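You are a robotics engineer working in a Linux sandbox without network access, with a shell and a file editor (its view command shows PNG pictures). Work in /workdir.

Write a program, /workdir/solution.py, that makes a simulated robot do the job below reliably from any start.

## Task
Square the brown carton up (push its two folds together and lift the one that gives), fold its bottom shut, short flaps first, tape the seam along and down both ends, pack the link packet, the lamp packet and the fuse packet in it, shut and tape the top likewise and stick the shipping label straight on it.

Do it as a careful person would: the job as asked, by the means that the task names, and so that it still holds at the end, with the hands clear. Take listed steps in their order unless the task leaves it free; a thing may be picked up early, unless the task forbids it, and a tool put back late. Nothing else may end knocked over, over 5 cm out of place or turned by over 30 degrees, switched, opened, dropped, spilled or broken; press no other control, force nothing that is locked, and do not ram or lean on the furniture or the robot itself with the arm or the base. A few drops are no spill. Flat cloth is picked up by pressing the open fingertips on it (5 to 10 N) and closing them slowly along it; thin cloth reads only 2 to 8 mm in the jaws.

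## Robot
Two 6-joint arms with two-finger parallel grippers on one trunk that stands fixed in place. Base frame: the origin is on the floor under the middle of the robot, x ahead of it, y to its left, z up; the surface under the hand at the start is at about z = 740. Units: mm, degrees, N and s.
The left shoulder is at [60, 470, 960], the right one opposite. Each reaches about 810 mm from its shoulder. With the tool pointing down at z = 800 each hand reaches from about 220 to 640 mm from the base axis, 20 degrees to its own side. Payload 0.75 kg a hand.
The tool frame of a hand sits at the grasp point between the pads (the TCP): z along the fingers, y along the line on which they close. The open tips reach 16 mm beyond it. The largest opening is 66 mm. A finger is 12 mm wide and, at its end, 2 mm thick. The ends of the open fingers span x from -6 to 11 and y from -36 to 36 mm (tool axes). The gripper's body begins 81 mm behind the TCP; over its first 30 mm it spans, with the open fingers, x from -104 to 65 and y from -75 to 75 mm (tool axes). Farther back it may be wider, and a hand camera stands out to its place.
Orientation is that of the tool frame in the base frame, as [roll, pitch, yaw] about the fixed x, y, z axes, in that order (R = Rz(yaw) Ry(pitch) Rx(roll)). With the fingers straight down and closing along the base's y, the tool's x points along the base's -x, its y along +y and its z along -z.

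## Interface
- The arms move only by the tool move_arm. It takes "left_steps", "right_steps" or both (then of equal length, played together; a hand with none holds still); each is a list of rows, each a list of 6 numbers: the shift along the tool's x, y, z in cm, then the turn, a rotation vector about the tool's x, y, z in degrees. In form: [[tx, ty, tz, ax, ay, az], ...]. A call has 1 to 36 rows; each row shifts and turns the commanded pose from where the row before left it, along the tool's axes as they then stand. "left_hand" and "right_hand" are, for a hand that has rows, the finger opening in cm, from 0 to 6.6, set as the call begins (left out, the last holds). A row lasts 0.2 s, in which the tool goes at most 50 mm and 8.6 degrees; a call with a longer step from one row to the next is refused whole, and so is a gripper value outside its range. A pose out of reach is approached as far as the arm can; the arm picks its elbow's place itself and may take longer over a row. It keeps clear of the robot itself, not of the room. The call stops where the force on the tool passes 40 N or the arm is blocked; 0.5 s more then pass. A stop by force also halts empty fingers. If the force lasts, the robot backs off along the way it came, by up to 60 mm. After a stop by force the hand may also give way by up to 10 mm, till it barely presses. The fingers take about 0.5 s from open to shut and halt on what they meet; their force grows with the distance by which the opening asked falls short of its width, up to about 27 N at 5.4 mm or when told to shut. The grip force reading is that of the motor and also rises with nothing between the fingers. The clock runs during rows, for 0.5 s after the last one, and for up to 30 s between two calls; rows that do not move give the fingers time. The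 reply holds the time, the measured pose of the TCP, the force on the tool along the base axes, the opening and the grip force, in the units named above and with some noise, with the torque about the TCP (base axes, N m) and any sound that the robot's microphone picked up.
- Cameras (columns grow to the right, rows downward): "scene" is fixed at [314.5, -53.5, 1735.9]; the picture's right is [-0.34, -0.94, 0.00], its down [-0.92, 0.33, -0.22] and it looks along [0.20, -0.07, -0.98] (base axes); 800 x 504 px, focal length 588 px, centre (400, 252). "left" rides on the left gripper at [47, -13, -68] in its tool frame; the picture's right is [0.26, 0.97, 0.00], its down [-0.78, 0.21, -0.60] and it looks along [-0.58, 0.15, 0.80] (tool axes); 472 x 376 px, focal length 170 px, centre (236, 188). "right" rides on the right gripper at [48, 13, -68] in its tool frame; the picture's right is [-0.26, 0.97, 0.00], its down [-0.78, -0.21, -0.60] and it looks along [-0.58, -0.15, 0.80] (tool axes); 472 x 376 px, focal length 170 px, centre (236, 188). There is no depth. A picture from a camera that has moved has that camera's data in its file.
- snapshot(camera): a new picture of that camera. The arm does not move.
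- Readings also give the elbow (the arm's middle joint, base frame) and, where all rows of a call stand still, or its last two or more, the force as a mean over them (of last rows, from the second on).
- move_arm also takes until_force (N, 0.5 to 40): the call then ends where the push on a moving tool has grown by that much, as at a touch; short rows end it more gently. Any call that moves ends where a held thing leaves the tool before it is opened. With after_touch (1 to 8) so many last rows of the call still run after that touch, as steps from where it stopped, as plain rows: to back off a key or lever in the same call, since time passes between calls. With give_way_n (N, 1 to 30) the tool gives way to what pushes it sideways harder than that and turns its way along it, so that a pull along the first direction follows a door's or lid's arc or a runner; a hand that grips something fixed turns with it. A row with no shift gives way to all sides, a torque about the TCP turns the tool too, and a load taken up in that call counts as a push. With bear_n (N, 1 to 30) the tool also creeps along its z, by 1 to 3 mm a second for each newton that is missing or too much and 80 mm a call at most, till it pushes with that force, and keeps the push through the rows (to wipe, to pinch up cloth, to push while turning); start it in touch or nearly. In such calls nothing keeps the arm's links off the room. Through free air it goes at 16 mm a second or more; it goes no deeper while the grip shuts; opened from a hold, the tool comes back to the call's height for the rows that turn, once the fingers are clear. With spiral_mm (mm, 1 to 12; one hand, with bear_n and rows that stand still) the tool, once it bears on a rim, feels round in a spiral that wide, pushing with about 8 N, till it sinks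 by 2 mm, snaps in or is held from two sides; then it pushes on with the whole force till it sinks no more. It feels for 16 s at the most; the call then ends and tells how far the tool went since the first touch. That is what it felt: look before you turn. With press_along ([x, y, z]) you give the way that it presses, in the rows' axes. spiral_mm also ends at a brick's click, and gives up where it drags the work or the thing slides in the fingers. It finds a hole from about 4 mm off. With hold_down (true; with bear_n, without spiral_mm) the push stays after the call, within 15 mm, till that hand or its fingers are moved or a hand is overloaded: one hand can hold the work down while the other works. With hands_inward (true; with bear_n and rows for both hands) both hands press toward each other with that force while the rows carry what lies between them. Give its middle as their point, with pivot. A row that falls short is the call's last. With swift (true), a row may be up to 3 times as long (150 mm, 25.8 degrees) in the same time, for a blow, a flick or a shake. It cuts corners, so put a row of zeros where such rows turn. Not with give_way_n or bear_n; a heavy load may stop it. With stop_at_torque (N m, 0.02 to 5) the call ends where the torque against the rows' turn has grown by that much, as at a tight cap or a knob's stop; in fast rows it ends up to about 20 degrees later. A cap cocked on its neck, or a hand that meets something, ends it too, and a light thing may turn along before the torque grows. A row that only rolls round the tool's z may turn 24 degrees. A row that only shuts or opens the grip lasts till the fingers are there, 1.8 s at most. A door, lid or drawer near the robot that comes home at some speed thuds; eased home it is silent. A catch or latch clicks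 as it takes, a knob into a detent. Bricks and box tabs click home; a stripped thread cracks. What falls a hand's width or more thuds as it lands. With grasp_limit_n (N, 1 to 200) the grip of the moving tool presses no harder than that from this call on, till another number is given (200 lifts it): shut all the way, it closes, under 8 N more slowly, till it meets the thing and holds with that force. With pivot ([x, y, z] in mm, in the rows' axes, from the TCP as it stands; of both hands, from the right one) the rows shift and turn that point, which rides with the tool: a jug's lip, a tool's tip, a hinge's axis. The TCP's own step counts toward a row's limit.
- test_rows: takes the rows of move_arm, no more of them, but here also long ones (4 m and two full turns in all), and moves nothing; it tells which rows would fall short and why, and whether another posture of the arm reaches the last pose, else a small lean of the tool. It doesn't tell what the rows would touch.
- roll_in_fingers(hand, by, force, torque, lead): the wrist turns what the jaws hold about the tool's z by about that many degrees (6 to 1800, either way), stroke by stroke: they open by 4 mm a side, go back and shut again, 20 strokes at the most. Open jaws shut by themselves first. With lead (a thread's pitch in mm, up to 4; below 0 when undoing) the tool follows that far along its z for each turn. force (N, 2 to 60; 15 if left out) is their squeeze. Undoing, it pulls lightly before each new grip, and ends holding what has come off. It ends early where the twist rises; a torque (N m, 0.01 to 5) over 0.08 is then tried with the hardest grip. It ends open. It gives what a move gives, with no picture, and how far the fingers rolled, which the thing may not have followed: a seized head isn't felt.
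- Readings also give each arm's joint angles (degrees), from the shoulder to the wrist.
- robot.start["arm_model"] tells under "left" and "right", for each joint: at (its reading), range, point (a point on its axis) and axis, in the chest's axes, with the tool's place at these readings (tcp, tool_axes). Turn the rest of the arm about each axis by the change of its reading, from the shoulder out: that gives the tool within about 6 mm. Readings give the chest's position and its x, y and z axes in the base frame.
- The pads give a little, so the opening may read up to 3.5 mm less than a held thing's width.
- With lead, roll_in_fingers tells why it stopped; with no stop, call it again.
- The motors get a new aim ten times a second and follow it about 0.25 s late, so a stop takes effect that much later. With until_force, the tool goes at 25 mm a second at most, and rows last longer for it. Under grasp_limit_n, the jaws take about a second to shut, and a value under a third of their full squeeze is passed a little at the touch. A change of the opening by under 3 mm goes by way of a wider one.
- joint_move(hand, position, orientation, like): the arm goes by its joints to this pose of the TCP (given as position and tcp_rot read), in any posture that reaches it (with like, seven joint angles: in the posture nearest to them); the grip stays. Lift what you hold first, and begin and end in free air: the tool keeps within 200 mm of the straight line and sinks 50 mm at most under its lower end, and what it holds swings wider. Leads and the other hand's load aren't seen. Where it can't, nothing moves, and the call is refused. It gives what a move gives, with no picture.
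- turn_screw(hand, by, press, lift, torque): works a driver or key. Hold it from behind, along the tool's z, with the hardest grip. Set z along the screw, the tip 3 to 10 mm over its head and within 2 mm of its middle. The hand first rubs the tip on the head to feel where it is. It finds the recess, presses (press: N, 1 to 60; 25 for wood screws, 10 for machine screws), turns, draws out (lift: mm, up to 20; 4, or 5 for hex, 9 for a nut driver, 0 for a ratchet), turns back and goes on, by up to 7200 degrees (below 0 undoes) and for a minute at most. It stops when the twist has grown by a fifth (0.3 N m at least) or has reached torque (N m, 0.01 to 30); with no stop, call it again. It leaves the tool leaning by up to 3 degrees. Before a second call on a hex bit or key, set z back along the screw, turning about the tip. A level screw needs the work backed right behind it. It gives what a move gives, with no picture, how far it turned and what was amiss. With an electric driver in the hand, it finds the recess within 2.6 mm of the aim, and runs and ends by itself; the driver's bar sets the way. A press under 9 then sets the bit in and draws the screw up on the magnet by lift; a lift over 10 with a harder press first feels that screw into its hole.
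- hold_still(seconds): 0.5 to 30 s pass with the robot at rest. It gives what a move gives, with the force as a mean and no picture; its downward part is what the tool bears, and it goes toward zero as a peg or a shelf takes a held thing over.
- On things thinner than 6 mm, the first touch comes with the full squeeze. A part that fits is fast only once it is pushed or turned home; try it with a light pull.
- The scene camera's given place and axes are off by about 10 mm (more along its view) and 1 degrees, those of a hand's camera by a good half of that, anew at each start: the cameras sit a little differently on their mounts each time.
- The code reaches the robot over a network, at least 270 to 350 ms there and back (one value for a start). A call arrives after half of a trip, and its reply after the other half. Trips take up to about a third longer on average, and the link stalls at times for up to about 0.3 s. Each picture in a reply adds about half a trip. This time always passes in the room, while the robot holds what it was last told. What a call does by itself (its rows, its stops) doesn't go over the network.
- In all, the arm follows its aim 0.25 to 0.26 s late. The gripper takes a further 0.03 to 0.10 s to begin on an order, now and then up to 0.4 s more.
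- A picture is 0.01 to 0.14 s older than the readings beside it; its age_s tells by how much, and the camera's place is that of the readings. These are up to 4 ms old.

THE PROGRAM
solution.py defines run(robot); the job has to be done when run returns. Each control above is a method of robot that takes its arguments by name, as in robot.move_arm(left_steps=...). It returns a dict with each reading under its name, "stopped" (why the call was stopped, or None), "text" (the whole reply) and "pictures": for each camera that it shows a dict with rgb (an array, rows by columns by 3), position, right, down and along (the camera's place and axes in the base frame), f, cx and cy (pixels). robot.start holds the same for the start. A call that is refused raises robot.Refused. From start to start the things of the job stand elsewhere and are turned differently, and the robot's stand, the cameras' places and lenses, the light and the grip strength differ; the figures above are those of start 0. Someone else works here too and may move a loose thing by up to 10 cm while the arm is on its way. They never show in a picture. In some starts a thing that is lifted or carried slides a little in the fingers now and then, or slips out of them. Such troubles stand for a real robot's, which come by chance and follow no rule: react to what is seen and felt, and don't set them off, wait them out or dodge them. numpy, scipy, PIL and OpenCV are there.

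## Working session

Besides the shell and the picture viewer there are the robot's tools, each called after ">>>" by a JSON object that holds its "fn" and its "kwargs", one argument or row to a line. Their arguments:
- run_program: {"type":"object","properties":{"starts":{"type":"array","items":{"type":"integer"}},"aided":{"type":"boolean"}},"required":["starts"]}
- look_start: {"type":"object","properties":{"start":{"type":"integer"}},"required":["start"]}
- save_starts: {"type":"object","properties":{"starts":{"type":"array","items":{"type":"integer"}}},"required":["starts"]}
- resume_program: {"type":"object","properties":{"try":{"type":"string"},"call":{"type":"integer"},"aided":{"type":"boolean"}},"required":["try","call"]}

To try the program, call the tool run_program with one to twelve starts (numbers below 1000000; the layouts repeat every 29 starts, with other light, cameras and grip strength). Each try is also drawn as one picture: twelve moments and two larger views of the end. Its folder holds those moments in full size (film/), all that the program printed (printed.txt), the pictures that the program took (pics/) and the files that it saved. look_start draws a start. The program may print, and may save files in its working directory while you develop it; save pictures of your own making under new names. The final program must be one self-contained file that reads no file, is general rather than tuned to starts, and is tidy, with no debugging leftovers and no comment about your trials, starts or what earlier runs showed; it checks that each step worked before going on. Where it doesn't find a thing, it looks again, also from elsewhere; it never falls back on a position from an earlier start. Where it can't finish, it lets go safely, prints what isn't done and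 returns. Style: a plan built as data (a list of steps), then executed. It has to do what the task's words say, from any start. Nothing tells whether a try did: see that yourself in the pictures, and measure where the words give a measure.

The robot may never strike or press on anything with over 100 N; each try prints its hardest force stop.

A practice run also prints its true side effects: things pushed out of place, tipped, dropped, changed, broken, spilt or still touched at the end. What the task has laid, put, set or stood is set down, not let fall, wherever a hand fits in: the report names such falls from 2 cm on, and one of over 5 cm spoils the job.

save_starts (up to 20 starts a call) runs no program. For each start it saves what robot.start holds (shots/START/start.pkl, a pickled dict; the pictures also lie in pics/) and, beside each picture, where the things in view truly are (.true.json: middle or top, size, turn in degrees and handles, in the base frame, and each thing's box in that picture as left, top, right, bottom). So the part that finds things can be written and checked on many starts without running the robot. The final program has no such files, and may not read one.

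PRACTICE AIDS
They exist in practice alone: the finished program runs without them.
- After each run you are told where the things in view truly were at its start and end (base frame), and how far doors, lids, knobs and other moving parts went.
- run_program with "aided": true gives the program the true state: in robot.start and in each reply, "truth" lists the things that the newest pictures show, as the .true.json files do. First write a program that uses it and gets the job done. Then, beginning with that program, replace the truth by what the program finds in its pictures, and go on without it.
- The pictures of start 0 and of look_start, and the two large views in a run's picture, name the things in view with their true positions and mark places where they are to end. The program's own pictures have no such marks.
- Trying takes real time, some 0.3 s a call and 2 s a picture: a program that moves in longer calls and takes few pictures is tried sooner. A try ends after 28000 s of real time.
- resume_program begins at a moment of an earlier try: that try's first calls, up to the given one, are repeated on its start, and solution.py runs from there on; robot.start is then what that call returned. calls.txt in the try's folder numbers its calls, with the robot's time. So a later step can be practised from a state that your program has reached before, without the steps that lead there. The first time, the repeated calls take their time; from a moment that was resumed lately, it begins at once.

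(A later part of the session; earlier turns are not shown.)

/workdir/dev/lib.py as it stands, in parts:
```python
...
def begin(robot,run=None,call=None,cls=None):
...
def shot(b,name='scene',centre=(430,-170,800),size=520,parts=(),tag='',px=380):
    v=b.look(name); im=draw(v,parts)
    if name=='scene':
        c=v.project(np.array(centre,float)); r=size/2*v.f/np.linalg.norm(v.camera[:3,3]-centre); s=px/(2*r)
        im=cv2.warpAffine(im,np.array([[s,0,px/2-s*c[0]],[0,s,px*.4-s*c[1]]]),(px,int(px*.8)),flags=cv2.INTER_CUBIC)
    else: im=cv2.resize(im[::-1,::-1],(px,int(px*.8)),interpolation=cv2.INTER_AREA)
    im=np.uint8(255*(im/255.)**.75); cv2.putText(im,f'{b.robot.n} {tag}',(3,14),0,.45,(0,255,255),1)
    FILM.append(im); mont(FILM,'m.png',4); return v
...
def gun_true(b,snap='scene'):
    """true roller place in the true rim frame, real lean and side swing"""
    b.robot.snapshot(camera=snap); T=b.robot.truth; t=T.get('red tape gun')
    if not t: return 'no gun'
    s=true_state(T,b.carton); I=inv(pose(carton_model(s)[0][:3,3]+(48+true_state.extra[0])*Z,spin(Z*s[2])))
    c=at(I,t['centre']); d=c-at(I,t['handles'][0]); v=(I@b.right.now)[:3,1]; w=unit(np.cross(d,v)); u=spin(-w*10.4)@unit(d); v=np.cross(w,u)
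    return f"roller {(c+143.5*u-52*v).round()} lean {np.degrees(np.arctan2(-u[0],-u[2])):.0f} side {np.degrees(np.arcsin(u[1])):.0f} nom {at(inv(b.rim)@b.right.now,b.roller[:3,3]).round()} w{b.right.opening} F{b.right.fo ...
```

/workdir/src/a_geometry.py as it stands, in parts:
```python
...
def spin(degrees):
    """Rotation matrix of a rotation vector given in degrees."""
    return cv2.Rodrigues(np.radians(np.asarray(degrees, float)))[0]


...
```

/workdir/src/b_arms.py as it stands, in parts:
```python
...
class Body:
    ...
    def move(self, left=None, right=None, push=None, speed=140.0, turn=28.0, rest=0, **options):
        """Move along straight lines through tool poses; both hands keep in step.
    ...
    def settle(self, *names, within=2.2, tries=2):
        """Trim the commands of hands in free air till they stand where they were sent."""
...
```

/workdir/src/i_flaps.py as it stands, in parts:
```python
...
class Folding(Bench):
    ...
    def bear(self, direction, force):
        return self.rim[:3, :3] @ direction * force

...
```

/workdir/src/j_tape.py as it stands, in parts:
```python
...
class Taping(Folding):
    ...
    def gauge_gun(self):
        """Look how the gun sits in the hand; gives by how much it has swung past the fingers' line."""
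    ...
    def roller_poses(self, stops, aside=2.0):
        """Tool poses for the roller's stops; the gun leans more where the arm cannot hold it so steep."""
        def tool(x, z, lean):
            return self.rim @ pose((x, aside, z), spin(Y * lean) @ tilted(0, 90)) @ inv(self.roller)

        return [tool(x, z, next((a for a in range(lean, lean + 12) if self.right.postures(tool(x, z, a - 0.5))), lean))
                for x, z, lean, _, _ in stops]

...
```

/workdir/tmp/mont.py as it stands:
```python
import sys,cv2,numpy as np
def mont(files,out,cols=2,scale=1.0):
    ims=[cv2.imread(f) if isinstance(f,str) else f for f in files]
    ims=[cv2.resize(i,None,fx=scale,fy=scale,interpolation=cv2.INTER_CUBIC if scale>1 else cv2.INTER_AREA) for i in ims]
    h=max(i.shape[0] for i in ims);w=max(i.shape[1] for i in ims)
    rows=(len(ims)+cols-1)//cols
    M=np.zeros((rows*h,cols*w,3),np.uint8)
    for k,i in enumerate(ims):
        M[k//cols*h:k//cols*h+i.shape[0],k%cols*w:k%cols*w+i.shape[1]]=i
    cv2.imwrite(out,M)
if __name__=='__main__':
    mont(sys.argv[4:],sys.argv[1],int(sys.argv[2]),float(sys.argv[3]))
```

```bash
cd /workdir; cat src/h_carton.py src/i_flaps.py src/z_job.py
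```

```text
# ---------------------------------------------------------------- squaring and turning the carton

SQUARING_ROOM = block((-215, 250), (-122, 122), (0, 150))       # what the carton sweeps
LEFT_LANE = block((-240, -100), (-45, 45), (0, 100))            # where the left hand lies meanwhile


def stop(x, tilt, up=0.0):
    """The left hand with its fingertips on the table, in the frame of the left fold."""
    return tips_at((x, 0, 10 * np.sin(np.radians(tilt)) + up), tilted(tilt, 0), TOE)


def clamp(middle, out, roll, tilt, up):
    """Both hands' poses with the open fingertips against the carton's two end walls."""
    frame = middle @ pose(Y * up, spin(X * roll))
    return {name: frame @ tips_at(X * side * (LONG / 2 + CARD + out), tilted(tilt, 90 + 90 * side), TOE)
            for name, side in zip(HANDS, (-1, 1))}


class Squaring(Bench):
    """Bringing the flat carton into shape, and turning it over."""

    @property
    def left_fold(self):
        """On the table under the left fold of the lying carton: x toward the right fold."""
        return carton_model(self.carton)[1][0][1] @ pose(-CARD * Z)

    def choose_stations(self):
        """Where the carton is worked on: clear of feeder and gun, and near the robot, where both arms reach."""
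        others = self.things("carton", *PACKETS)

        def cost(place):
            T = on_table(*place)
            parts = [(SQUARING_ROOM, T), (LEFT_LANE, T)] + open_hand(T @ tips_at((250, 0, 25), tilted(30, 180, 90)), 15)
            room = min(clearance(parts, others), clearance(others, parts), at(inv(self.table), T[:3, 3])[0] - 40)
            return 20 * max(0, 18 - room) + abs(place[0] - 365) + abs(place[1] + 140) / 2

        edge, feeder = self.table[0, 3], skin(parts_of("label", self.places["label"]))[:, 0].min()
        self.stations = {
            "flat": np.array(min(itertools.product(range(320, 420, 5), range(-180, -60, 5), [-90.0]), key=cost)),
            "turning": np.array([max(385, edge + 90), -160, -90.0]),
            "taping": np.array([355, -178, -90.0]) + max(0, edge - 273) * np.array([1, -0.55, 0]),
            "packing": np.array([min(max(355, edge + 60), feeder - 92), -5, -90.0])}

    def sliding_ways(self):
        """Fingertip poses that slide the flat carton to its place or, if the left hand is too far, nearer to that."""
        def way(place, spot, R):
            frames = [on_table(*between) for between in np.linspace(self.carton[PLACE], place, 9)]
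            return [tips_at(at(T, spot), R, HEEL) for T in [shifted(frames[0], 40 * Z)] + frames]

        for spot, tilt, toward in itertools.product(((-70, 0, 8), (-70, -80, 8), (-70, 80, 8)), (25, 38, 50), (-80, -45)):
            left = way(self.stations["flat"], spot, tilted(tilt, toward))
            if self.left.entry(left) is not None and min(
                    clearance(open_hand(tool), self.things("carton")) for tool in left) > 8:
                return {"left": left, "right": way(self.stations["flat"], (150, 0, 12), tilted(12, 60))}
        return {"right": way(self.carton[PLACE] + 70 * unit((self.stations["flat"] - self.carton[PLACE]) * (1, 1, 0)),
                             (60, 0, 12), tilted(8, 0))}

    def lay_straight(self):
        """Slide the flat carton to the place for squaring."""
        for _ in range(7):
            self.park()
            self.locate(*HANDS, skew=0)
            if abs((self.carton[PLACE] - self.stations["flat"]) / (10, 12, 5)).max() < 1:
                return
            ways = self.sliding_ways()
            self.reach(**ways, **{name + "_hand": 0 for name in ways})
            if self.locate(skew=0) > 15:
                continue
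            self.move(**{name: way[1] for name, way in ways.items()}, speed=60)
            self.move(push={name: -7 * Z for name in ways})
            self.move(**{name: way[2:] for name, way in ways.items()}, speed=70, rest=2, push={
                name: 3.5 * unit(np.diff(np.array(way)[1:, :3, 3], axis=0)) - 7 * Z for name, way in ways.items()})
            self.carton[PLACE] = self.stations["flat"]
            self.withdraw(*ways)
        raise Trouble("the flat carton does not come to lie straight")

    def brace(self, tilt, right, opening):
        """Set the left fingertips on the table against the left fold, and bring the right hand to its first pose.

        right gives that hand's poses in the frame of the fold, which is returned.
        """
        self.reach(left=self.left_fold @ [stop(-25, tilt, 60), stop(0, tilt), stop(0, 55)],
                   right=self.left_fold @ right, left_hand=6.6, right_hand=6.6)
        if self.locate(*HANDS, skew=0.1) > 15:
            raise Trouble("the carton has moved")
        self.move(left=self.left_fold @ stop(-16, tilt, 8), right=self.left_fold @ right[1],
                  right_hand=opening / 10, speed=70)
        self.settle(*HANDS)
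        return self.left_fold

    def push_folds(self):
        """Push the two folds together and lift the right one as it gives, till the walls lean the other way.

        Each hand rests on the table so that its pushing edge is as high as the hinge of its fold.
        """
        opening = (15.0, 16.5, 13.5)[self.squeezes % 3]
        edge = TIP + Y * (opening / 2 + 0.6)

        def right(skew, out=0.0, up=0.0):
            return tips_at(LONG * X + spin(-Y * skew) @ X * WIDE + (out, 0, CARD + up), tilted(30, 180, 90), edge)

        def squeeze(force, slope, down=8.0):
            along = fold[:3, :3] @ spin(-Y * slope) @ X
            return {"left": min(force, 19) * along * (1, 1, 0) - down * Z, "right": -force * along}

        def span():
            return np.linalg.norm(at(self.left.now, TOE) - at(self.right.now, edge))

        self.squeezes += 1
        fold = self.brace(23, [right(0, 20, 60), right(0, 12, 14), right(FLAT_SKEW), right(118)], opening)
        self.move(left=fold @ stop(-8, 23), right=fold @ right(FLAT_SKEW, 8),
                  push={name: -3 * Z for name in HANDS}, speed=30, rest=3)
        self.move(left=fold @ stop(2, 23), right=fold @ right(FLAT_SKEW, -2), push=squeeze(13, 14, 3), speed=15, rest=2)
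        flat = span()
        self.move(right=[fold @ pose(R=spin(-Y * a)) @ right(FLAT_SKEW) for a in (5, 10)],
                  push=squeeze(13, 11), speed=50, rest=1)
        for force in range(16, 38, 3):
            if span() < flat - 5:
                break
            if force > 34:
                self.move(push=squeeze(8, 11))
                self.move(right=fold @ right(FLAT_SKEW), speed=50)
                raise Trouble("the folds do not give")
            self.move(push=squeeze(force, 11), rest=1)
        skews = np.linspace(36, 118, 8)
        self.move(left=[fold @ stop(0, np.interp(a, (20, 95), (28, 55))) for a in skews],
                  right=[fold @ right(a, 0, -1) for a in skews], speed=50, rest=2,
                  push=by_hand([squeeze(np.interp(a, (36, 75), (11, 5)), 0.4 * a) for a in skews]))
        self.move(right=[fold @ right(a) for a in (105, 92, 80)], push=squeeze(0, 0, 0), speed=60)
        self.move(left=fold @ [stop(-20, 55, 8), stop(-70, 45, 100)], right=fold @ [right(70, 25, 10), right(70, 70, 50)])
        self.carton = np.r_[at(fold, (112, 0, 0))[:2], self.carton[2], 0, 80, np.zeros(8)]

    def overbend(self, skew):
        """Take the upper right edge between two fingers over to that skew and back, so that the creases yield."""
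        def top(skew, up=0.0):
            corner = LONG * X + spin(-Y * skew) @ X * WIDE + Z * (2 * CARD + up)
            return tips_at(corner - 24 * X, tilted(np.interp(skew, (100, 145), (25, 5)), 180, 90), TIP + 22 * Y)

        def bend(angles):
            angles = np.linspace(*angles, int(abs(angles[1] - angles[0]) / 9) + 2)
            self.move(right=[fold @ top(a) for a in angles], speed=70, rest=2,
                      push={"right": [-np.interp(a, (70, 110), (3, 8)) * Z for a in angles]})

        start, halfway = self.carton[SKEW], min(skew, 116)
        fold = self.brace(55, [top(start, 50), top(start, 25), top(90), top(skew)], 44)
        self.move(left=fold @ stop(-3, 55), right=fold @ top(start), speed=40, rest=1,
                  push={"left": -10 * Z, "right": -3 * Z})
        bend((start, halfway))
        self.move(left=fold @ [stop(-15, 55, 8), stop(-150, 55, 120)], push={"left": 0 * Z})
        bend((halfway, skew))
        self.move(right=[fold @ top(a) for a in np.linspace(skew, 90, 6)] + [fold @ top(90, 50)], speed=70,
                  push={"right": [-force * Z for force in (6, 5, 4, 3, 1, 0, 0)]})
        self.move(right=fold @ tips_at((320, 0, 200), tilted(20, 180, 90)), right_hand=6.6)
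        self.carton[:2], self.carton[SKEW] = at(fold, (100, 0, 0))[:2], 90

    def square(self):
        self.locate(*HANDS, skew=15)
        if self.carton[SKEW] == FLAT_SKEW:
            self.lay_straight()
            self.push_folds()
            self.locate(*HANDS, skew=15)
        if self.carton[SKEW] == FLAT_SKEW:
            raise Trouble("the carton has stayed flat")
        over, back = 118.0, 66.0
        for _ in range(6):
            short = 90 - self.carton[SKEW]
            if abs(short) < 3:
                return
            if short > 0:
                over = min(160, over + 1.15 * short * (short < 35))
            else:
                back += 1.5 * short
            self.overbend(over if short > 0 else back)
            self.locate(*HANDS, skew=15)
        if abs(self.carton[SKEW] - 90) > 7:
            raise Trouble(f"the carton's corners stand at {self.carton[SKEW]:.0f} degrees")

    def carry(self, place, roll, first=0.0, tilt=40.0, up=10.0):
        """Clamp the carton between both hands, turn it to a roll about its length and set it down at a place.

        The hands begin rolled by first, lean by tilt and hold it by up toward its top.
        """
        def way():
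            states = np.linspace(self.carton, np.r_[place, roll, self.carton[SKEW:]], 7)
            middles = [shifted(carton_model(state)[0], 12 * Z) for state in states]
            return [self.middle] + middles + [shifted(middles[-1], -12 * Z)]

        def hands(middle, out=0.0, height=0.0):
            return clamp(shifted(middle, height * Z), out, first - before, tilt, up)

        before = self.carton[ROLL]
        self.reach(**by_hand([hands(self.middle, 35, 70)] + [hands(middle) for middle in way()]),
                   left_hand=6.6, right_hand=6.6)
        if self.locate(*HANDS) > 20:
            raise Trouble("the carton has moved")
        middles = way()
        self.move(**hands(middles[0], 15))
        self.settle(*HANDS)
        self.move(**hands(middles[0]), speed=40)
        squeezes = [{"left": 5.5 * middle[:3, 0], "right": -5.5 * middle[:3, 0]} for middle in middles]
        self.move(push=squeezes[0], rest=1)
        self.move(**by_hand([hands(middle) for middle in middles]), push=by_hand(squeezes), speed=55, turn=15, rest=1)
        self.carton[:4] = *place, roll
        self.move(push={name: 0 * Z for name in HANDS})
        self.move(**by_hand([hands(middles[-1], 30), hands(middles[-1], 40, 70)]), speed=80)
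        self.locate(*HANDS, skew=3, flaps=3, rolls={before} - {roll})

    def stand(self, station, roll):
        """Have the carton stand at a station: bottom up with a roll of -90, upright with 90."""
        place, turning = self.stations[station], self.stations["turning"]
        turns = {(0, -90): (place, -90, 45, 72, 0), (-90, 90): (turning + 10 * X, 0, -55, 72, 0),
                 (0, 90): (turning, 90, -65, 72, 12)}
        self.locate(*HANDS, rolls={0, self.carton[ROLL] or roll} - {self.carton[ROLL]})
        for _ in range(6):
            if self.carton[ROLL] != roll:
                self.carry(*turns[self.carton[ROLL], roll])
            elif abs((self.carton[PLACE] - place) / (9, 12, 4)).max() > 1:
                self.carry(place, roll)
            else:
                return
        raise Trouble("the carton does not come to stand where it should")


# ---------------------------------------------------------------- folding the flaps
# Places and poses here are in the rim's frame. A side is -1 for near or left, 1 for far or right.

SIDE = {"left": -1, "right": 1}
NEAR, FAR = -1, 1
HOLD = -18 * Z


def on_short(side, angle, r, off=0.0, y=0.0):
    """The tool with its fingertips on a short flap that is folded by angle, r from its hinge."""
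    tilt = np.interp(angle, (0, 90, 122), (50, 42, 35))
    toe = angle < 90 - tilt
    point = (side * LONG / 2, y, -4) + spin(-Y * side * angle) @ (side * (CARD + off), 0, r + 10 * toe)
    return tips_at(point, tilted(tilt, 90 + 90 * side), TOE if toe else HEEL)


def on_long(side, x, angle, r, off=0.0):
    """A point on a long flap's outer face."""
    return (x, side * WIDE / 2, 0) + spin(X * side * angle) @ (0, side * (CARD + off), r)


def fork(short, near, off=0.0, out=0.0):
    """The left hand astride the near long flap, with its inner fingertip on the short flap."""
    return about(-Y * WIDE / 2, -X * near) @ shifted(on_short(-1, short, 36, off, -WIDE / 2 - 1), -out * X)


def on_far(angle, off=0.0):
    return tips_at(on_long(FAR, 15, angle, 52, off), spin(X * (angle / 6 - 30)) @ tilted(42, 180), HEEL)


def on_near(slant, angle, r, off=0.0):
    """The shut left fingers lie almost flat, so that reaching across the seam they hold both flaps."""
    return tips_at(on_long(NEAR, -28, angle, r, off + 3), tilted(min(64, 46 + r / 3), slant, slant + 115))


class Folding(Bench):
    """Shutting the upper end of the carton."""

    def flap_index(self, side):
        return FLAPS[self.upper_end].start + (0 if side == self.upper_end else 2)

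    def flap(self, side):
        return self.carton[self.flap_index(side)]

    def bear(self, direction, force):
        return self.rim[:3, :3] @ direction * force

    def holding(self, *where):
        """The left hand on the near flap, as nearly square to the seam as it can reach, in the base frame."""
        slant = next((slant for slant in range(76, 56, -2) if self.left.postures(
            shifted(self.rim @ on_near(slant, 90, 82), (7, -10, 0)))), 56)
        return self.rim @ on_near(slant, *where)

    def splay(self, side):
        """Bend a long flap outward, as it leans into the way of the short ones."""
        start = self.flap(side)
        way = [self.rim @ tips_at(on_long(side, 30, angle, 58, -CARD) + up * Z, tilted(25, 180, 90))
               for angle, up in ((start + 22, 45), (start + 22, 0), (-14 - start, 0), (12, 0), (12, 45))]
        self.reach(right=way, right_hand=0)
        self.move(right=way, speed=60)

    def fold_shorts(self):
        """Fold both short flaps in beyond square, so that they stay nearly shut."""
        self.locate(*HANDS, flaps=25)
        if max(self.flap(NEAR), self.flap(FAR)) > 30:
            return
        for side in (NEAR, FAR):
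            if self.flap(side) > 3 and self.upper_end not in self.creased:
                self.splay(side)
                self.locate(*HANDS, flaps=8)
        angles = (0, 0, 10, 20, 30, 40, 50, 60, 75, 90, 105, 122)
        ways = {name: [self.rim @ on_short(side, a, 33, 20 * (k == 0)) for k, a in enumerate(angles)]
                for name, side in SIDE.items()}
        self.reach(**ways, left_hand=2.8, right_hand=2.8)
        self.settle(*HANDS)
        self.move(**ways, speed=50, rest=2, push={
            name: [self.bear(spin(-Y * side * a) @ X, -side * np.interp(a, (0, 20, 50, 90), (0, 9, 9, 6))) for a in angles]
            for name, side in SIDE.items()})
        if max(gap(arm.now, arm.aimed)[0] for arm in self.arms.values()) > 18:
            raise Trouble("a short flap does not fold")
        self.creased.add(self.upper_end)
        self.move(**{name: [self.rim @ on_short(side, a, 33, 10 * (a < 60)) for a in (90, 70, 55)]
                     for name, side in SIDE.items()}, push={name: 0 * Z for name in HANDS}, speed=60)
        self.carton[FLAPS[self.upper_end]][1::2] = 80

    def catch_shorts(self):
        """Hold the short flaps down and tip the near long flap over them."""
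        near = self.flap(NEAR)
        self.reach(left=self.rim @ [fork(55, near, 10, 55), fork(91, near), fork(89, 42)],
                   right=self.rim @ [on_short(1, 55, 45, 10, 25), on_far(0), on_far(90)], left_hand=2.8, right_hand=0)
        self.locate("left", flaps=3)
        near = self.flap(NEAR)
        self.move(left=self.rim @ fork(55, near, 10, 45), right=self.rim @ on_short(1, 55, 45, 10, 25))
        self.settle(*HANDS)
        self.move(left=self.rim @ fork(55, near, 10), speed=70)
        self.move(left=self.rim @ [fork(a, near) for a in (70, 91)],
                  right=self.rim @ [on_short(1, a, 45, 0, 25) for a in (70, 97)],
                  push={name: -2 * Z for name in HANDS}, speed=40, rest=1)
        self.move(left=self.rim @ fork(89, near), left_hand=0, grasp_limit_n=200, rest=3)
        self.move(left=self.rim @ fork(89, 42), turn=20, rest=1)
        self.move(right=shifted(self.right.aimed, 100 * Z), push={"right": 0 * Z})

    def fold_longs(self):
        """Fold the far long flap, then the near one, and end with the left fingers holding both down."""
        forked, far = max(self.flap(NEAR), self.flap(FAR)) <= 30, self.flap(FAR)
        way = [shifted(on_far(far, 15), 45 * Z), on_far(far, 10), on_far(90)]
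        if forked:
            self.catch_shorts()
        else:
            self.reach(right=self.rim @ way, right_hand=0)
        self.move(right=self.rim @ way[:2])
        self.settle("right")
        angles = np.linspace(far, 90, 6)
        pushes = np.array([self.bear(spin(X * max(a, 35)) @ Y, -8 * (a != far)) for a in angles])
        self.move(right=self.rim @ [on_far(a) for a in angles], speed=35,
                  push={"right": pushes, "left": (pushes * (-0.7, -0.7, 0) - 2 * Z) * forked})
        self.move(push={"right": -20 * Z}, rest=1)
        if at(inv(self.rim) @ self.right.now, HEEL)[2] > 17:
            raise Trouble("the far flap does not fold")
        if forked:
            self.move(left=self.rim @ fork(89, 25), push={"left": 0 * Z})
            self.move(left=self.rim @ fork(89, 25) @ pose(-9 * Y), left_hand=2.2, rest=1)
            self.move(left=self.rim @ fork(89, 25, 0, 45) @ pose((0, -9, -20)), speed=50)
            self.carton[self.flap_index(NEAR)] = 18
        self.carton[self.flap_index(FAR)] = 90
        self.fold_near()

    def fold_near(self):
        def hover():
            near = self.flap(NEAR)
            return [shifted(self.holding(near, 55, 30), 25 * Z), self.holding(near, 55, 10), self.holding(90, 82)]

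        self.reach(left=hover(), left_hand=0)
        self.locate("left", flaps=8)
        self.reach(left=hover())
        self.move(left=hover()[1])
        self.settle("left")
        angles = np.linspace(self.flap(NEAR), 90, 7)
        self.move(left=[self.holding(a, 55) for a in angles], speed=50, rest=1,
                  push={"left": [self.bear(spin(-X * a) @ Y, 7 * (a != angles[0])) for a in angles]})
        self.move(left=[self.holding(90, 55, 14), self.holding(90, 82, 16)], push={"left": 0 * Z}, speed=50, rest=1)
        self.settle("left")
        self.move(left=self.holding(90, 82), push={"left": -8 * Z}, speed=30, rest=1)
        self.move(push={"left": HOLD, "right": 0 * Z})
        self.move(right=self.rim @ [on_far(90, 30), tips_at((150, 0, 90), tilted(25, 180))], right_hand=6.6)
        self.carton[FLAPS[self.upper_end]] = 90
        self.locate("right", flaps=12)
        if min(self.flap(NEAR), self.flap(FAR)) < 72:
            raise Trouble("the long flaps are not held down")
        self.carton[FLAPS[self.upper_end]] = 90


# ---------------------------------------------------------------- the job

class Job(Packing, Taping, Labelling):
    def __init__(self, robot):
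        super().__init__(robot)
        self.stations, self.squeezes, self.creased = {}, 0, set()
        self.packed, self.roller = [], np.eye(4)

    def recover(self):
        """After a mishap: put down what is held and bring the hands clear."""
        for hand, arm in self.arms.items():
            name = self.taken.get(hand, [None])[0]
            if name != "label" and arm.opening < 12 and name:
                self.let_go(hand, 30)
            elif not name and self.carton is not None:
                self.grip(**{hand: min(66, arm.opening + 20)})
        self.withdraw(*HANDS)
        for hand, (name, place) in list(self.taken.items()):
            if name in PACKETS:
                self.set_packet(name, hand, place)
            elif name == "gun":
                self.put_gun_back()
        self.park()


# A step's actions, each with its arguments, are begun again from the first one if any of them fails.
Step = collections.namedtuple("Step", "what actions tries", defaults=(4,))
SHUT_AND_TAPE = [(Job.fold_shorts,), (Job.fold_longs,), (Job.take_gun,), (Job.lay_tape,), (Job.put_gun_back,),
                 (Job.check_tape,)]
PLAN = [
    Step("look the table over", [(Job.survey,), (Job.choose_stations,)]),
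    Step("lay the packets aside", [(Job.make_room,)]),
    Step("square the carton up", [(Job.square,)], tries=6),
    Step("shut and tape its bottom", [(Job.stand, "taping", -90), *SHUT_AND_TAPE], tries=5),
    Step("turn it over", [(Job.stand, "packing", 90)]),
    *(Step(f"pack the {name} packet", [(Job.stand, "packing", 90), (Job.pack, name)]) for name in PACKETS),
    Step("shut and tape its top", [(Job.stand, "taping", 90), *SHUT_AND_TAPE], tries=5),
    Step("stick the label on", [(Job.stick_label,)]),
    Step("see that the label is straight", [(Job.check_label,)], tries=2),
    Step("bring the hands clear", [(Job.park,)]),
]


def attempt(job, step):
    """Try a step till it has worked; gives whether it has."""
    for _ in range(step.tries):
        try:
            for action, *arguments in step.actions:
                action(job, *arguments)
            return True
        except (Trouble, job.robot.Refused) as error:
            print(f"Trying to {step.what}: {error}.")
        for _ in range(2):
            with contextlib.suppress(Trouble, job.robot.Refused):
                job.recover()
                break
    return False


def run(robot):
    job = Job(robot)
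    for done, step in enumerate(PLAN):
        if not attempt(job, step):
            print("Not done: " + "; ".join(rest.what for rest in PLAN[done:]) + ".")
            return
    print("The carton is packed, taped and labelled.")
```

```bash
cd /workdir; cat dev/lib.py; cat solution.py; cat dev/walls.py
```

```text
import os,glob,pickle,time,sys,json
os.environ.setdefault('OMP_NUM_THREADS','1')
for _f in sorted(glob.glob('/workdir/src/*.py')): exec(compile(open(_f).read(),_f,'exec'))
np.set_printoptions(precision=1, suppress=True, linewidth=200)
sys.path.append('/workdir/tmp')
from mont import mont
def draw(view,parts=(),s=1.0,col=(0,255,0),im=None):
    if im is None: im=cv2.resize(cv2.cvtColor(np.uint8(view.rgb),cv2.COLOR_RGB2BGR),None,fx=s,fy=s,interpolation=cv2.INTER_CUBIC)
    if len(parts):
        for p in view.outline(parts,4)[2]: cv2.circle(im,tuple(np.int32((p+.5)*s*16-8)),12,col,-1,cv2.LINE_AA,4)
    return im
class Proxy:
    def __init__(s,robot,n=0): s._r=robot; s.n=n; s.start=robot.start; s.last=robot.start; s.Refused=robot.Refused; s.truth={}; s.note(robot.start)
    def note(s,r):
        if 'truth' in r: s.truth={t['name'].replace('brown carton ',''):t for t in r['truth']}
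        for l in r.get('text','').split('\n'):
            if l and not l.startswith(('left_','right_','time_s','chest','taken')) and 'joints allow' not in l and 'stops so far' not in l: print(f'  [{s.n}]',l[:200])
    def __getattr__(s,k):
        def f(**kw):
            s.n+=1; r=getattr(s._r,k)(**kw); s.note(r)
            if 'time_s' in r: s.last=r
            return r
        return f
def sig(r): return np.r_[r['time_s'],r['left_joint angles'],r['right_joint angles']]
def check(b,name,wait=True):
    if wait: b.wait(0.5)
    keep(b)
    p=b.robot; d={k:v for k,v in b.__dict__.items() if k!='robot'}
    pickle.dump((sig(p.last),p.n,d),open(f'ck_{name}.pkl','wb')); print(f'CK {name} call {p.n} t {p.last["time_s"]}')
def saved(run,call):
    f=open(f'/workdir/runs/{run}/states.pkl','rb'); best=None
    while True:
        try: n,d=pickle.load(f)
        except EOFError: return best
        if n<=call: best=d
def keep(b):
    with open('states.pkl','ab') as f: pickle.dump((b.robot.n,{k:v for k,v in b.__dict__.items() if k not in('robot','views')}),f)
def begin(robot,run=None,call=None,cls=None):
    sys.stdout=open('log.txt','w',buffering=1)
    cls=cls or globals().get('Job',Bench); p=Proxy(robot)
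    if run:
        b=cls.__new__(cls); b.__dict__.update(saved(run,call)); b.robot=p; p.n=call; b.resumed=run
        fresh=cls(Proxy(type('R',(),dict(start=pickle.load(open('/workdir/shots/0/start.pkl','rb')),Refused=None))))
        for o,n in [(b,fresh)]+[(b.arms[h],fresh.arms[h]) for h in HANDS]:
            for k,v in n.__dict__.items(): o.__dict__.setdefault(k,v)
        return b
    if robot.start['time_s']>0:
        best=None
        for f in sorted(glob.glob('/workdir/runs/*/ck_*.pkl'),key=os.path.getmtime)[::-1][:600]:
            try: s,n,d=pickle.load(open(f,'rb'))
            except Exception: continue
            e=abs(s-sig(robot.start)).sum()
            if best is None or e<best[0]: best=(e,f,n,d)
            if e<.01: break
        b=cls.__new__(cls); b.__dict__.update(best[3]); b.robot=p; p.n=best[2]; b.resumed=best[1].split('ck_')[-1][:-4]; print('resumed',best[1][13:],round(best[0],1))
        return b
    b=cls(p); b.resumed=None; return b
def tr(b):
    T=b.robot.truth; o=''
    for n,t in T.items():
        if 'now' in t: o+=f" {''.join(w[0] for w in n.split()[:2])}={t['now']:.0f}"
        elif n in('brown carton','red tape gun'): o+=f" {n.split()[-1]}={np.array(t['centre'],int)} y{t['yaw']:.0f} t{t['tilt']}"
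    return o
def st(b,h):
    a=b.arms[h]; return f"{h[0]}: tip {at(a.now,TIP)} err {at(a.now,TIP)-at(a.aimed,TIP)} dq {a.q-a.goal} F {a.force} w {a.opening}"
FILM=[]
def shot(b,name='scene',centre=(430,-170,800),size=520,parts=(),tag='',px=380):
    v=b.look(name); im=draw(v,parts)
    if name=='scene':
        c=v.project(np.array(centre,float)); r=size/2*v.f/np.linalg.norm(v.camera[:3,3]-centre); s=px/(2*r)
        im=cv2.warpAffine(im,np.array([[s,0,px/2-s*c[0]],[0,s,px*.4-s*c[1]]]),(px,int(px*.8)),flags=cv2.INTER_CUBIC)
    else: im=cv2.resize(im[::-1,::-1],(px,int(px*.8)),interpolation=cv2.INTER_AREA)
    im=np.uint8(255*(im/255.)**.75); cv2.putText(im,f'{b.robot.n} {tag}',(3,14),0,.45,(0,255,255),1)
    FILM.append(im); mont(FILM,'m.png',4); return v
START=int(os.getcwd().split('start')[-1].split('_')[0]) if 'start' in os.getcwd() else -1
def tg(b):
    t=b.robot.truth.get('red tape gun')
    if not t: return 'no gun'
    I=inv(b.right.now); c=at(I,t['centre']); h=at(I,t['handles'][0]) if 'handles' in t else c*0; d=c-h
    return f"gun tilt {t['tilt']} in tool: c {c} h {h} swing {np.degrees(np.arctan2(d[0],d[2])):.1f} pry {np.degrees(np.arctan2(d[1],np.hypot(d[0],d[2]))):.1f} low {t['foot_top_z'][0]}"
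def true_roller(b):
    """roller frame in the tool: z=u, y=v, x=-w"""
    t=b.robot.truth['red tape gun']; I=inv(b.right.now); c=at(I,t['centre']); d=c-at(I,t['handles'][0])
    R=spin(Y*np.degrees(np.arctan2(d[0],d[2]))); return pose(c+R@[0,-51,143],R)
def s2(b,h,P=None):
    a=b.arms[h]; P=TIP if P is None else P[:3,3]; return f"{h[0]} {at(a.now,P).round()} e{(at(a.now,P)-at(a.aimed,P)).round()} F{a.force.round()}".replace('.','')
DRY=False
_take=Body.take
def _logged(b,r):
    o=_take(b,r); keep(b)
    with open('joints.txt','a') as f:
        for h,a in b.arms.items():
            J=a.jacobian(a.q); tau=-(np.degrees(J[:3].T@a.force)/1000+J[3:].T@np.array(r[h+'_moment']))
            f.write(' '.join(f'{v:.3f}' for v in np.r_[h=='right',a.q,a.refine(a.told,a.refine(a.told,a.goal))-a.q,tau,a.sag(a.q)])+'\n')
    return o
Body.take=_logged
_look=Bench.look
def _kept(b,name):
    v=_look(b,name)
    pickle.dump(dict(name=name,png=cv2.imencode('.png',np.uint8(v.rgb))[1],f=v.f,centre=v.centre,camera=v.camera,balance=v.balance,
        arms={h:(a.now,a.opening,a.q,[a.base@F for F in a.frames(a.q+a.offset)]) for h,a in b.arms.items()},truth=b.robot.truth,state=getattr(b,'carton',None)),open(f'v{b.robot.n:03d}_{name}.pkl','wb'))
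    return v
Bench.look=_kept
def load_view(f):
    d=pickle.load(open(f,'rb')); C=d['camera']
    v=View(d['name'],dict(rgb=cv2.imdecode(d['png'],1),f=d['f'],cx=d['centre'][0]+.5,cy=d['centre'][1]+.5,position=C[:3,3],along=C[:3,2],right=C[:3,0]),d['balance'])
    for h,(T,w,q,F) in d['arms'].items(): v.blockers+=placed(fingers(round(w))+HAND_SOLIDS*(h!=v.name),T)+[(s,F[k]) for k,s in LINK_SOLIDS.items() if h!=v.name]
    v.truth,v.arms,v.state=d['truth'],d['arms'],d['state']; return v
def true_skew(T):
    for n,f in (('left wall',lambda a:a),('right wall',lambda a:a),('back wall',lambda a:180-a)):
        if n in T: return f(T[n]['now'])
    return 90.
SIDES=('front','right','back','left')
def true_state(T,guess):
    s=np.array(guess,float); s[SKEW]=true_skew(T) if any(n+' wall' in T for n in SIDES) else s[SKEW]
    names=['brown carton']+[n+' wall' for n in SIDES[1:]]+[f'{n} {e} flap' for e in ('bottom','top') for n in SIDES]
    for i,n in enumerate(names[4:]):
        if n in T: s[5+i]=T[n]['now']
    def res(x):
        t=s.copy(); t[:4]=x[:4]; M,parts=carton_model(t)
        r=[at(P,S.points.mean(0))+Z*x[4]-T[n]['centre'] for n,(S,P) in zip(names,parts) if n in T]
        if 'inside' in T: r.append(at(parts[0][1],[100,-42,70])+Z*x[4]-T['inside']['top'])
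        return np.r_[np.ravel(r),.002*(x[:4]-s[:4])]
    o=least_squares(res,np.r_[s[:4],0]); s[:4]=o.x[:4]; true_state.extra=(round(o.x[4],1),round(abs(o.fun).max(),1)); return s
def see(b,tag='',name='scene'):
    v=shot(b,name,tag=str(tag))
    if not DRY: b.carton=true_state(b.robot.truth,b.carton); print(tag,'|',b.carton[:5],b.carton[5:].round().astype(int),*true_state.extra)
    return carton_model(b.carton)[0]
def heard(b): return ' '.join(l for l in b.robot.last.get('text','').split('\n') if l.startswith('heard'))

def thumb(v,parts,centre,tag,px=300,size=560):
    im=draw(v,parts)
    if v.name=='scene':
        c=v.project(np.array(centre,float)); r=size/2*v.f/np.linalg.norm(v.camera[:3,3]-centre); s=px/(2*r)
        im=cv2.warpAffine(im,np.array([[s,0,px/2-s*c[0]],[0,s,px*.4-s*c[1]]]),(px,int(px*.8)),flags=cv2.INTER_CUBIC)
    else: im=cv2.resize(im[::-1,::-1],(px,int(px*.8)),interpolation=cv2.INTER_AREA)
    im=np.uint8(255*(im/255.)**.75); cv2.putText(im,tag,(3,14),0,.45,(0,255,255),1); return im
def _hook(cls,name,after):
    f=getattr(cls,name)
    def g(b,*a,**k):
        r=f(b,*a,**k)
        if not DRY:
            try: after(b,r,*a,**k)
            except Exception as e: print('hook',name,repr(e))
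        return r
    setattr(cls,name,g)
_best=best_fit
def best_fit(*a,**k):
    r=_best(*a,**k); SH.append(round(float(r[0]),2)); return r
SH=[]
def who(skip=('g','after','_located','_found','locate','find','_trace','play','move','stay','swing','reach','grip','_logged','take')):
    f=sys._getframe(1)
    while f.f_code.co_name in skip: f=f.f_back
    return f'{f.f_code.co_name}:{f.f_lineno}'
def _located(b,r,*a,**k):
    o=f'[{b.robot.n}] loc {who()} {b.carton[:5].round()} {SH[-1]}'
    if b.robot.truth:
        t=true_state(b.robot.truth,b.carton); e=b.carton-t; E=FLAPS[b.upper_end]; o+=f' err {e[:5]} fl {t[E].round()} {b.carton[E][::2].round()}'
        if abs(true_state.extra[0])>2 or true_state.extra[1]>3: o+=f' !{true_state.extra[0]},{true_state.extra[1]}'
    print(o)
def _found(b,r,*names,**k):
    o=f'[{b.robot.n}] find'
    for n in names:
        t=[t for m,t in b.robot.truth.items() if m in(n+' packet','red tape '+n,'shipping '+n)]
        o+=f' {n}{b.places[n].round()}'
        if t:
            e=b.places[n]-np.r_[t[0]['centre'][:2],t[0]['yaw']+90*(n=='label')]; e[2]=wrap(e[2],180)
            if abs(e).max()>2.5: o+=f'E{e.round()}'
    print(o,SH[-len(names):])
def _trace(b,r,*a,**k):
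    with open('trace.txt','a') as f: f.write(f"[{b.robot.n}] {who()} "+' '.join(s2(b,h,pose(b.arms[h].spot))+f' w{b.arms[h].opening:.0f}' for h in a[0])+' '+str(b.robot.last.get('heard') or '')+'\n')
_hook(Bench,'locate',_located); _hook(Bench,'find',_found); _hook(Body,'play',_trace)
def _named(f):
    def g(b,*a):
        if not DRY: keep(b)
        print(f'DO {f.__name__} {" ".join(map(str,a))} call {b.robot.n} t {b.robot.last["time_s"]:.0f}')
        try: f(b,*a)
        except Trouble:
            import traceback; print('  at',[f'{f.name}:{f.lineno}' for f in traceback.extract_tb(sys.exc_info()[2]) if f.name!='g'][:4],b.robot.n); raise
    return g
def steps(b,first=0,last=None,skip=0,tries=None,upto=None):
    for i,step in list(enumerate(PLAN))[first:last]:
        if not DRY: keep(b)
        print(f'STEP {i} {step.what} call {b.robot.n} t {b.robot.last["time_s"]:.0f}')
        acts=[(_named(f),*a) for f,*a in step.actions][skip if i==first else 0:upto]
        if not attempt(b,step._replace(actions=acts,tries=tries or step.tries)): print('FAILED'); return False
    if not DRY: keep(b)
    print(f'END call {b.robot.n} t {b.robot.last["time_s"]:.0f}'); return True
def _gun(b,r):
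    o=f'[{b.robot.n}] gun {who()} roller {b.roller[:3,3]} swing {spin_of(b.roller)[1]:.1f} w{b.right.opening}'
    if 'red tape gun' in b.robot.truth: o+=f" err {at(b.right.held[0][1],[0,0,29])-at(inv(b.right.now),b.robot.truth['red tape gun']['centre'])} true swing {tg(b).split('swing')[1][:5]}"
    print(o)
def _label(b,r,*a):
    t=b.robot.truth.get('shipping label'); print(f'[{b.robot.n}] label',r,SH[-1],t and (at(inv(b.rim),t['centre']),wrap(t['yaw']-b.carton[2],90),t.get('tilt')))
_hook(Taping,'gauge_gun',_gun); _hook(Labelling,'gauge_label',_label)
def gun_true(b,snap='scene'):
    """true roller place in the true rim frame, real lean and side swing"""
    b.robot.snapshot(camera=snap); T=b.robot.truth; t=T.get('red tape gun')
    if not t: return 'no gun'
    s=true_state(T,b.carton); I=inv(pose(carton_model(s)[0][:3,3]+(48+true_state.extra[0])*Z,spin(Z*s[2])))
    c=at(I,t['centre']); d=c-at(I,t['handles'][0]); v=(I@b.right.now)[:3,1]; w=unit(np.cross(d,v)); u=spin(-w*10.4)@unit(d); v=np.cross(w,u)
    return f"roller {(c+143.5*u-52*v).round()} lean {np.degrees(np.arctan2(-u[0],-u[2])):.0f} side {np.degrees(np.arcsin(u[1])):.0f} nom {at(inv(b.rim)@b.right.now,b.roller[:3,3]).round()} w{b.right.opening} F{b.right.force.round()} c{s[:3].round()}".replace('. ',' ').replace('.]',']')
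import sys; sys.path.insert(0,'/workdir/dev')
from lib import *
def run(robot):
    b=begin(robot,'047_start9',194); b.gauge_gun()
    def go(*s,speed=45,y=0):
        p=[b.bear(spin(Y*w)@X,f) for *_,w,f in s]; b.move(right=b.roller_poses(s,y),push={'right':p},speed=speed,rest=1)
    go(*OVER_THE_TOP[::-1],speed=100,y=20); go((70,35,100,90,0),speed=100); b.sounds=[]
    for l in range(100,55,-5):
        go((70,14,l,90,9)); print('top',l,gun_true(b))
        if b.sounds: break
    go((80,14,l,90,9));go((80,40,l,90,0),(200,110,60,90,0),speed=100); shot(b,'scene',b.rim[:3,3],300)
    go((135,-50,60,180,0),speed=100); b.sounds=[]
    for l in range(60,100,5):
        go((110,-50,l,180,9)); print('wall',l,gun_true(b))
        if b.sounds: break
    go((140,-50,l,180,0),(220,40,60,90,0),speed=100); shot(b,'right')
"""python dev/walls.py RUN... : rectified end walls and top at each check_tape"""
import sys; sys.path.insert(0,'/workdir/dev')
from lib import *
rows=[]
for r in sys.argv[1:]:
    r=r.rstrip('/').split('/')[-1]
    for l in open(f'/workdir/runs/{r}/log.txt'):
        if 'loc check_tape' not in l: continue
        n=int(l[1:l.index(']')]); c=saved(r,n+4)['carton']; F=pose(carton_model(c)[0][:3,3]+48*Z,spin(Z*c[2]))
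        V={}
        for k in range(n-3,n+1):
            for f in glob.glob(f'/workdir/runs/{r}/v{k:03d}_*.pkl'): v=load_view(f); V[v.name]=v
        def rect(v,P): im=sample(v.rgb,v.project(at(F,P))); return np.uint8(255*(im/np.percentile(im,99)).clip(0,1)**.8)[...,::-1]
        y,z=np.meshgrid(np.arange(60,-60,-1.),np.arange(-90,5.),indexing='ij')
        L=rect(V['left'],np.dstack([y*0-103.5,y,z])); R=rect(V['right'],np.dstack([y*0+103.5,y,z]))[:,::-1]
        y,x=np.meshgrid(np.arange(60,-60,-1.),np.arange(-104,104.),indexing='ij'); M=rect(V['scene'],np.dstack([x,y,y*0+3.5]))
        im=np.hstack([L,L[:,:3]*0,M,L[:,:3]*0,R,L[:,:12]*0]).copy(); cv2.putText(im,f'{r[4:]} {n}',(110,12),0,.4,(255,0,0)); im[-4:]=0; im[:8,50]=255; im[:8,-63]=255; rows.append(im)
mont(rows,'/workdir/tmp/m.png',3)
```

View /workdir/runs/048_start9/m.png

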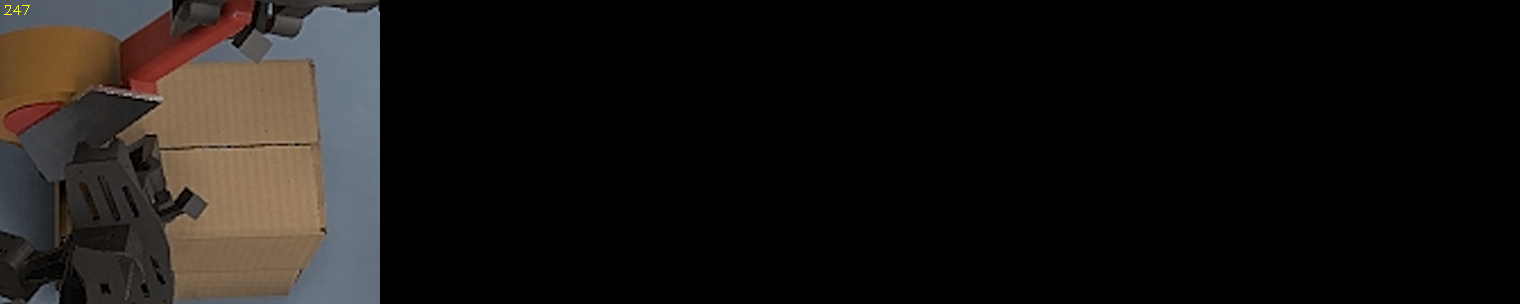

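```bash
cd /workdir; cat runs/048_start9/log.txt | cut -c1-170; echo; cat runs/049_start9/log.txt | cut -c1-170; cat dev/lg.sh dev/tc.sh dev/ed.py
```

```text
hook gauge_gun IndexError('list index out of range')
roller [-124   -9  -50] lean 8 side -2 nom [-124   -7  -53] w21.8 F[-6 -7 -7] c[ 359 -182  -92]
-50 3 0 roller [-116   -2  -55] lean 6 side -1 nom [-111    0  -57] w21.8 F[11 16  4] c[ 359 -182  -92]
-50 6 0 roller [-115    1  -55] lean 7 side -0 nom [-105   -0  -57] w21.8 F[ 2  7 -6] c[ 359 -182  -92]
-50 9 -5 roller [-114    7  -50] lean 7 side 0 nom [-96   6 -52] w22.2 F[ -7  -7 -10] c[ 359 -182  -92]
-50 12 -11 roller [-114    2  -59] lean 9 side -0 nom [-89   3 -59] w22.6 F[10 17  4] c[ 360 -182  -92]
-35 3 0 roller [-114    1  -34] lean 7 side 0 nom [-110    3  -34] w21.8 F[-3 -3 -7] c[ 361 -182  -92]
-35 6 0 roller [-113   -1  -37] lean 7 side -1 nom [-106    3  -38] w21.8 F[4 8 1] c[ 361 -182  -92]
-35 9 -6 roller [-116    5  -43] lean 10 side 0 nom [-94   5 -43] w22.3 F[11 15  3] c[ 361 -182  -91]
-35 12 -11 roller [-114    1  -38] lean 10 side 0 nom [-88   3 -37] w22.6 F[ -8  -7 -12] c[ 362 -182  -91]
-20 3 0 roller [-115   -3  -22] lean 9 side -1 nom [-110    1  -21] w21.8 F[-3 -0 -9] c[ 362 -182  -91]
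-20 6 0 roller [-113    0  -23] lean 9 side -0 nom [-107    3  -22] w21.8 F[ 4  8 -1] c[ 362 -182  -91]
-20 9 -7 roller [-113    3  -24] lean 11 side 0 nom [-96   3 -22] w22.1 F[ -8  -6 -12] c[ 362 -182  -91]
-20 12 -11 roller [-114    2  -31] lean 11 side 0 nom [-88   3 -29] w22.5 F[10 16  4] c[ 362 -182  -91]
-8 3 0 roller [-113   -1  -18] lean 11 side -1 nom [-110    1  -15] w21.8 F[ 4  6 -5] c[ 362 -182  -91]
-8 6 0 roller [-116   -0  -18] lean 12 side -0 nom [-105    2  -16] w21.8 F[-2  2 -9] c[ 362 -182  -91]
-8 9 -5 roller [-115    6  -14] lean 13 side 1 nom [-97   6 -11] w22.1 F[ -8  -6 -13] c[ 362 -182  -91]
-8 12 -11 roller [-115    2  -21] lean 13 side 0 nom [-89   3 -18] w22.3 F[ 7 11 -1] c[ 362 -182  -91]
4 12 -14 roller [-115   -2   -7] lean 14 side 0 nom [-88   1  -4] w22.5 F[ 7 11  2] c[ 362 -182  -91]
  [243] heard: rip
roller [-110    2    4] lean 26 side 1 nom [-89  -4   3] w22.2 F[10 10  4] c[ 362 -182  -91]
  [245] heard: rip
roller [-105    4    9] lean 28 side 2 nom [-77  -6   5] w22.6 F[8 9 4] c[ 362 -182  -91]

[195] gun _gun:190 roller [ 13.7 -36.8 245.9] swing 2.8 w21.8 err [ 0.8 -2.6  2.3] true swing  2.6 
  [198] heard: rip
top 100 roller [73  5 13] lean 101 side -0 nom [70  3  7] w21.8 F[-3  3  3] c[ 359 -182  -92]
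#!/bin/bash
# lg.sh RUN FROMPATTERN [TOPATTERN]
sed -n "/$2/,/${3:-zzzz}/p" /workdir/runs/$1/log.txt | sed -E 's/ +/ /g; s/\. / /g; s/\.\]/]/g; s/\[ /[/g; s/ \]/]/g; s/-0([] ])/0\1/g' | cut -c1-170
#!/bin/bash
# tc.sh RUN FROM TO : trace lines
awk -v a=$2 -v b=$3 '{n=substr($1,2)+0} n>=a && n<=b' /workdir/runs/$1/trace.txt | sed -E 's/ +/ /g; s/\[ /[/g; s/-0([] ])/0\1/g'
def sub(f,a,b,n=1):
    f='/workdir/'+(f if '/' in f else [g for g in __import__('glob').glob('src/'+f+'*')][0])
    s=open(f).read(); assert s.count(a)>=1,(f,a); assert n==0 or s.count(a)==1,('many',f,a); open(f,'w').write(s.replace(a,b))
```

```bash
cd /workdir; cat > solution.py <<'E'
import sys; sys.path.insert(0,'/workdir/dev')
from lib import *
def run(robot):
    b=begin(robot,'047_start9',194); b.gauge_gun()
    def go(*s,speed=45,y=0,back=0.5):
        p=np.array([b.bear(spin(Y*w)@X,f) for *_,w,f in s]); b.move(right=b.roller_poses(s,y),push={'right':p,'left':HOLD-p*(back,back,0)},speed=speed,rest=1)
    b.sounds=[]; z=-48
    for x in range(-104,-50,7):
        go((x,z,9,0,12),speed=15); z+=2; print('first',x,gun_true(b))
        if b.sounds: break
    if b.sounds:
        go((x,-20,10,0,12),speed=15); print(gun_true(b)); go((x,0,12,0,12),speed=15); print(gun_true(b))
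    go((-136,-20,12,0,0)); print(gun_true(b))
    go(*OVER_THE_TOP[::-1],speed=100,y=20); go((200,80,60,90,0),speed=100); b.gauge_gun()
    go((125,-15,80,180,0),speed=100); b.settle('right'); b.sounds=[]; print(gun_true(b)); z=-15
    for f in range(3,13):
        go((114,z,80,180,f),speed=10); z-=2; print('last',f,gun_true(b))
        if b.sounds: break
    go((114,-52,80,180,f),speed=20); print(gun_true(b))
    go((140,-50,80,180,0),(220,40,60,90,0),speed=100); shot(b,'right')
E
```

```text
(no output)
```

>>> {"fn": "resume_program", "kwargs": {
  "try": "047_start9",
  "call": 194,
  "aided": true
}}

```text
start 9: the program ran to its end; ended at 420 s after 36 calls; force stops 0; side effects: ks carton back bottom is still touched; ks gun is still touched; ks carton front bottom is still touched; picture: runs/050_start9/film.png
truly, at the start (base frame, mm): brown carton middle [415.0, -190.0, 742.0], turned -20.0 degrees; link packet middle [493.0, 200.0, 757.0], turned 118.0 degrees; brown carton inside top [400.0, -230.0, 813.0], turned -20.0 degrees; lamp packet middle [379.0, 19.0, 759.0], turned 14.0 degrees; fuse packet middle [360.0, 242.0, 755.0], turned 156.0 degrees; shipping label middle [550.0, 69.0, 815.0], turned -117.0 degrees; brown carton left wall middle [386.0, -180.0, 748.0], turned to 2.0 degrees (shut 90.0, open 0.0); brown carton left bottom flap middle [359.0, -255.0, 748.0], turned to 0.0 degrees (shut 90.0, open 0.0); brown carton front bottom flap middle [386.0, -269.0, 742.0], turned to 0.0 degrees (shut 90.0, open 0.0); brown carton left top flap middle [414.0, -105.0, 748.0], turned to 0.0 degrees (shut 90.0, open 0.0); brown carton front top flap middle [444.0, -112.0, 742.0], turned to 0.0 degrees (shut 90.0, open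 0.0); brown carton back wall middle [546.0, -239.0, 751.0], turned to 178.0 degrees (shut 90.0, open 0.0); brown carton back bottom flap middle [517.0, -318.0, 751.0], turned to 0.0 degrees (shut 90.0, open 0.0); brown carton back top flap middle [575.0, -160.0, 751.0], turned to 0.0 degrees (shut 90.0, open 0.0); label feeder middle [579.0, 54.0, 777.0], turned -117.0 degrees; red tape gun middle [502.0, -490.0, 769.0], turned 5.0 degrees
truly, at the end (base frame, mm): brown carton middle [288.0, -178.0, 859.0], turned -92.0 degrees; link packet middle [493.0, 200.0, 757.0], turned 118.0 degrees; brown carton inside top [359.0, -180.0, 901.0], turned -92.0 degrees; lamp packet middle [265.0, 276.0, 759.0], turned 0.0 degrees; fuse packet middle [360.0, 242.0, 755.0], turned 156.0 degrees; shipping label middle [550.0, 69.0, 815.0], turned -117.0 degrees; brown carton left bottom flap middle [360.0, -117.0, 903.0], turned to 89.7 degrees (shut 90.0, open 0.0); brown carton front bottom flap middle [323.0, -179.0, 907.0], turned to 90.0 degrees (shut 90.0, open 0.0); brown carton back bottom flap middle [395.0, -187.0, 908.0], turned to 88.9 degrees (shut 90.0, open 0.0); brown carton left wall middle [362.0, -81.0, 859.0], turned to 87.7 degrees (shut 90.0, open 0.0); brown carton back wall middle [431.0, -188.0, 859.0], turned to 92.3 degrees (shut 90.0, open 0.0); brown carton right bottom flap middle [359.0, -249.0, 903.0], turned to 89.7 degrees (shut 90.0, open 0.0); red tape gun middle [351.0, -503.0, 1054.0], turned 86.0 degrees; brown carton right wall middle [357.0, -285.0, 859.0], turned to 87.7 degrees (shut 90.0, open 0.0); brown carton front top flap middle [287.0, -178.0, 775.0], turned to -1.5 degrees (shut 90.0, open 0.0); brown carton right top flap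 middle [357.0, -285.0, 779.0], turned to 0.0 degrees (shut 90.0, open 0.0)
truly, parts that move: brown carton left wall turns from 90 (shut) to 0 (open) degrees: 2 at the start, 2 to 89.1 on the way, 87.7 at the end; brown carton left bottom flap turns from 90 (shut) to 0 (open) degrees: 0 at the start, 0 to 90 on the way, 89.7 at the end; brown carton front bottom flap turns from 90 (shut) to 0 (open) degrees: 0 at the start, 0 to 90.3 on the way, 90 at the end; brown carton left top flap turns from 90 (shut) to 0 (open) degrees: 0 at the start, 0 to 0.3 on the way, 0.3 at the end; brown carton front top flap turns from 90 (shut) to 0 (open) degrees: 0 at the start, -2.4 to 0 on the way, -1.5 at the end; brown carton back wall turns from 90 (shut) to 0 (open) degrees: 178 at the start, 90.9 to 178 on the way, 92.3 at the end; brown carton back bottom flap turns from 90 (shut) to 0 (open) degrees: 0 at the start, 0 to 89 on the way, 88.9 at the end; brown carton back top flap turns from 90 (shut) to 0 (open) degrees: 0 at the start, 0 to 0 on the way, 0 at the end
```

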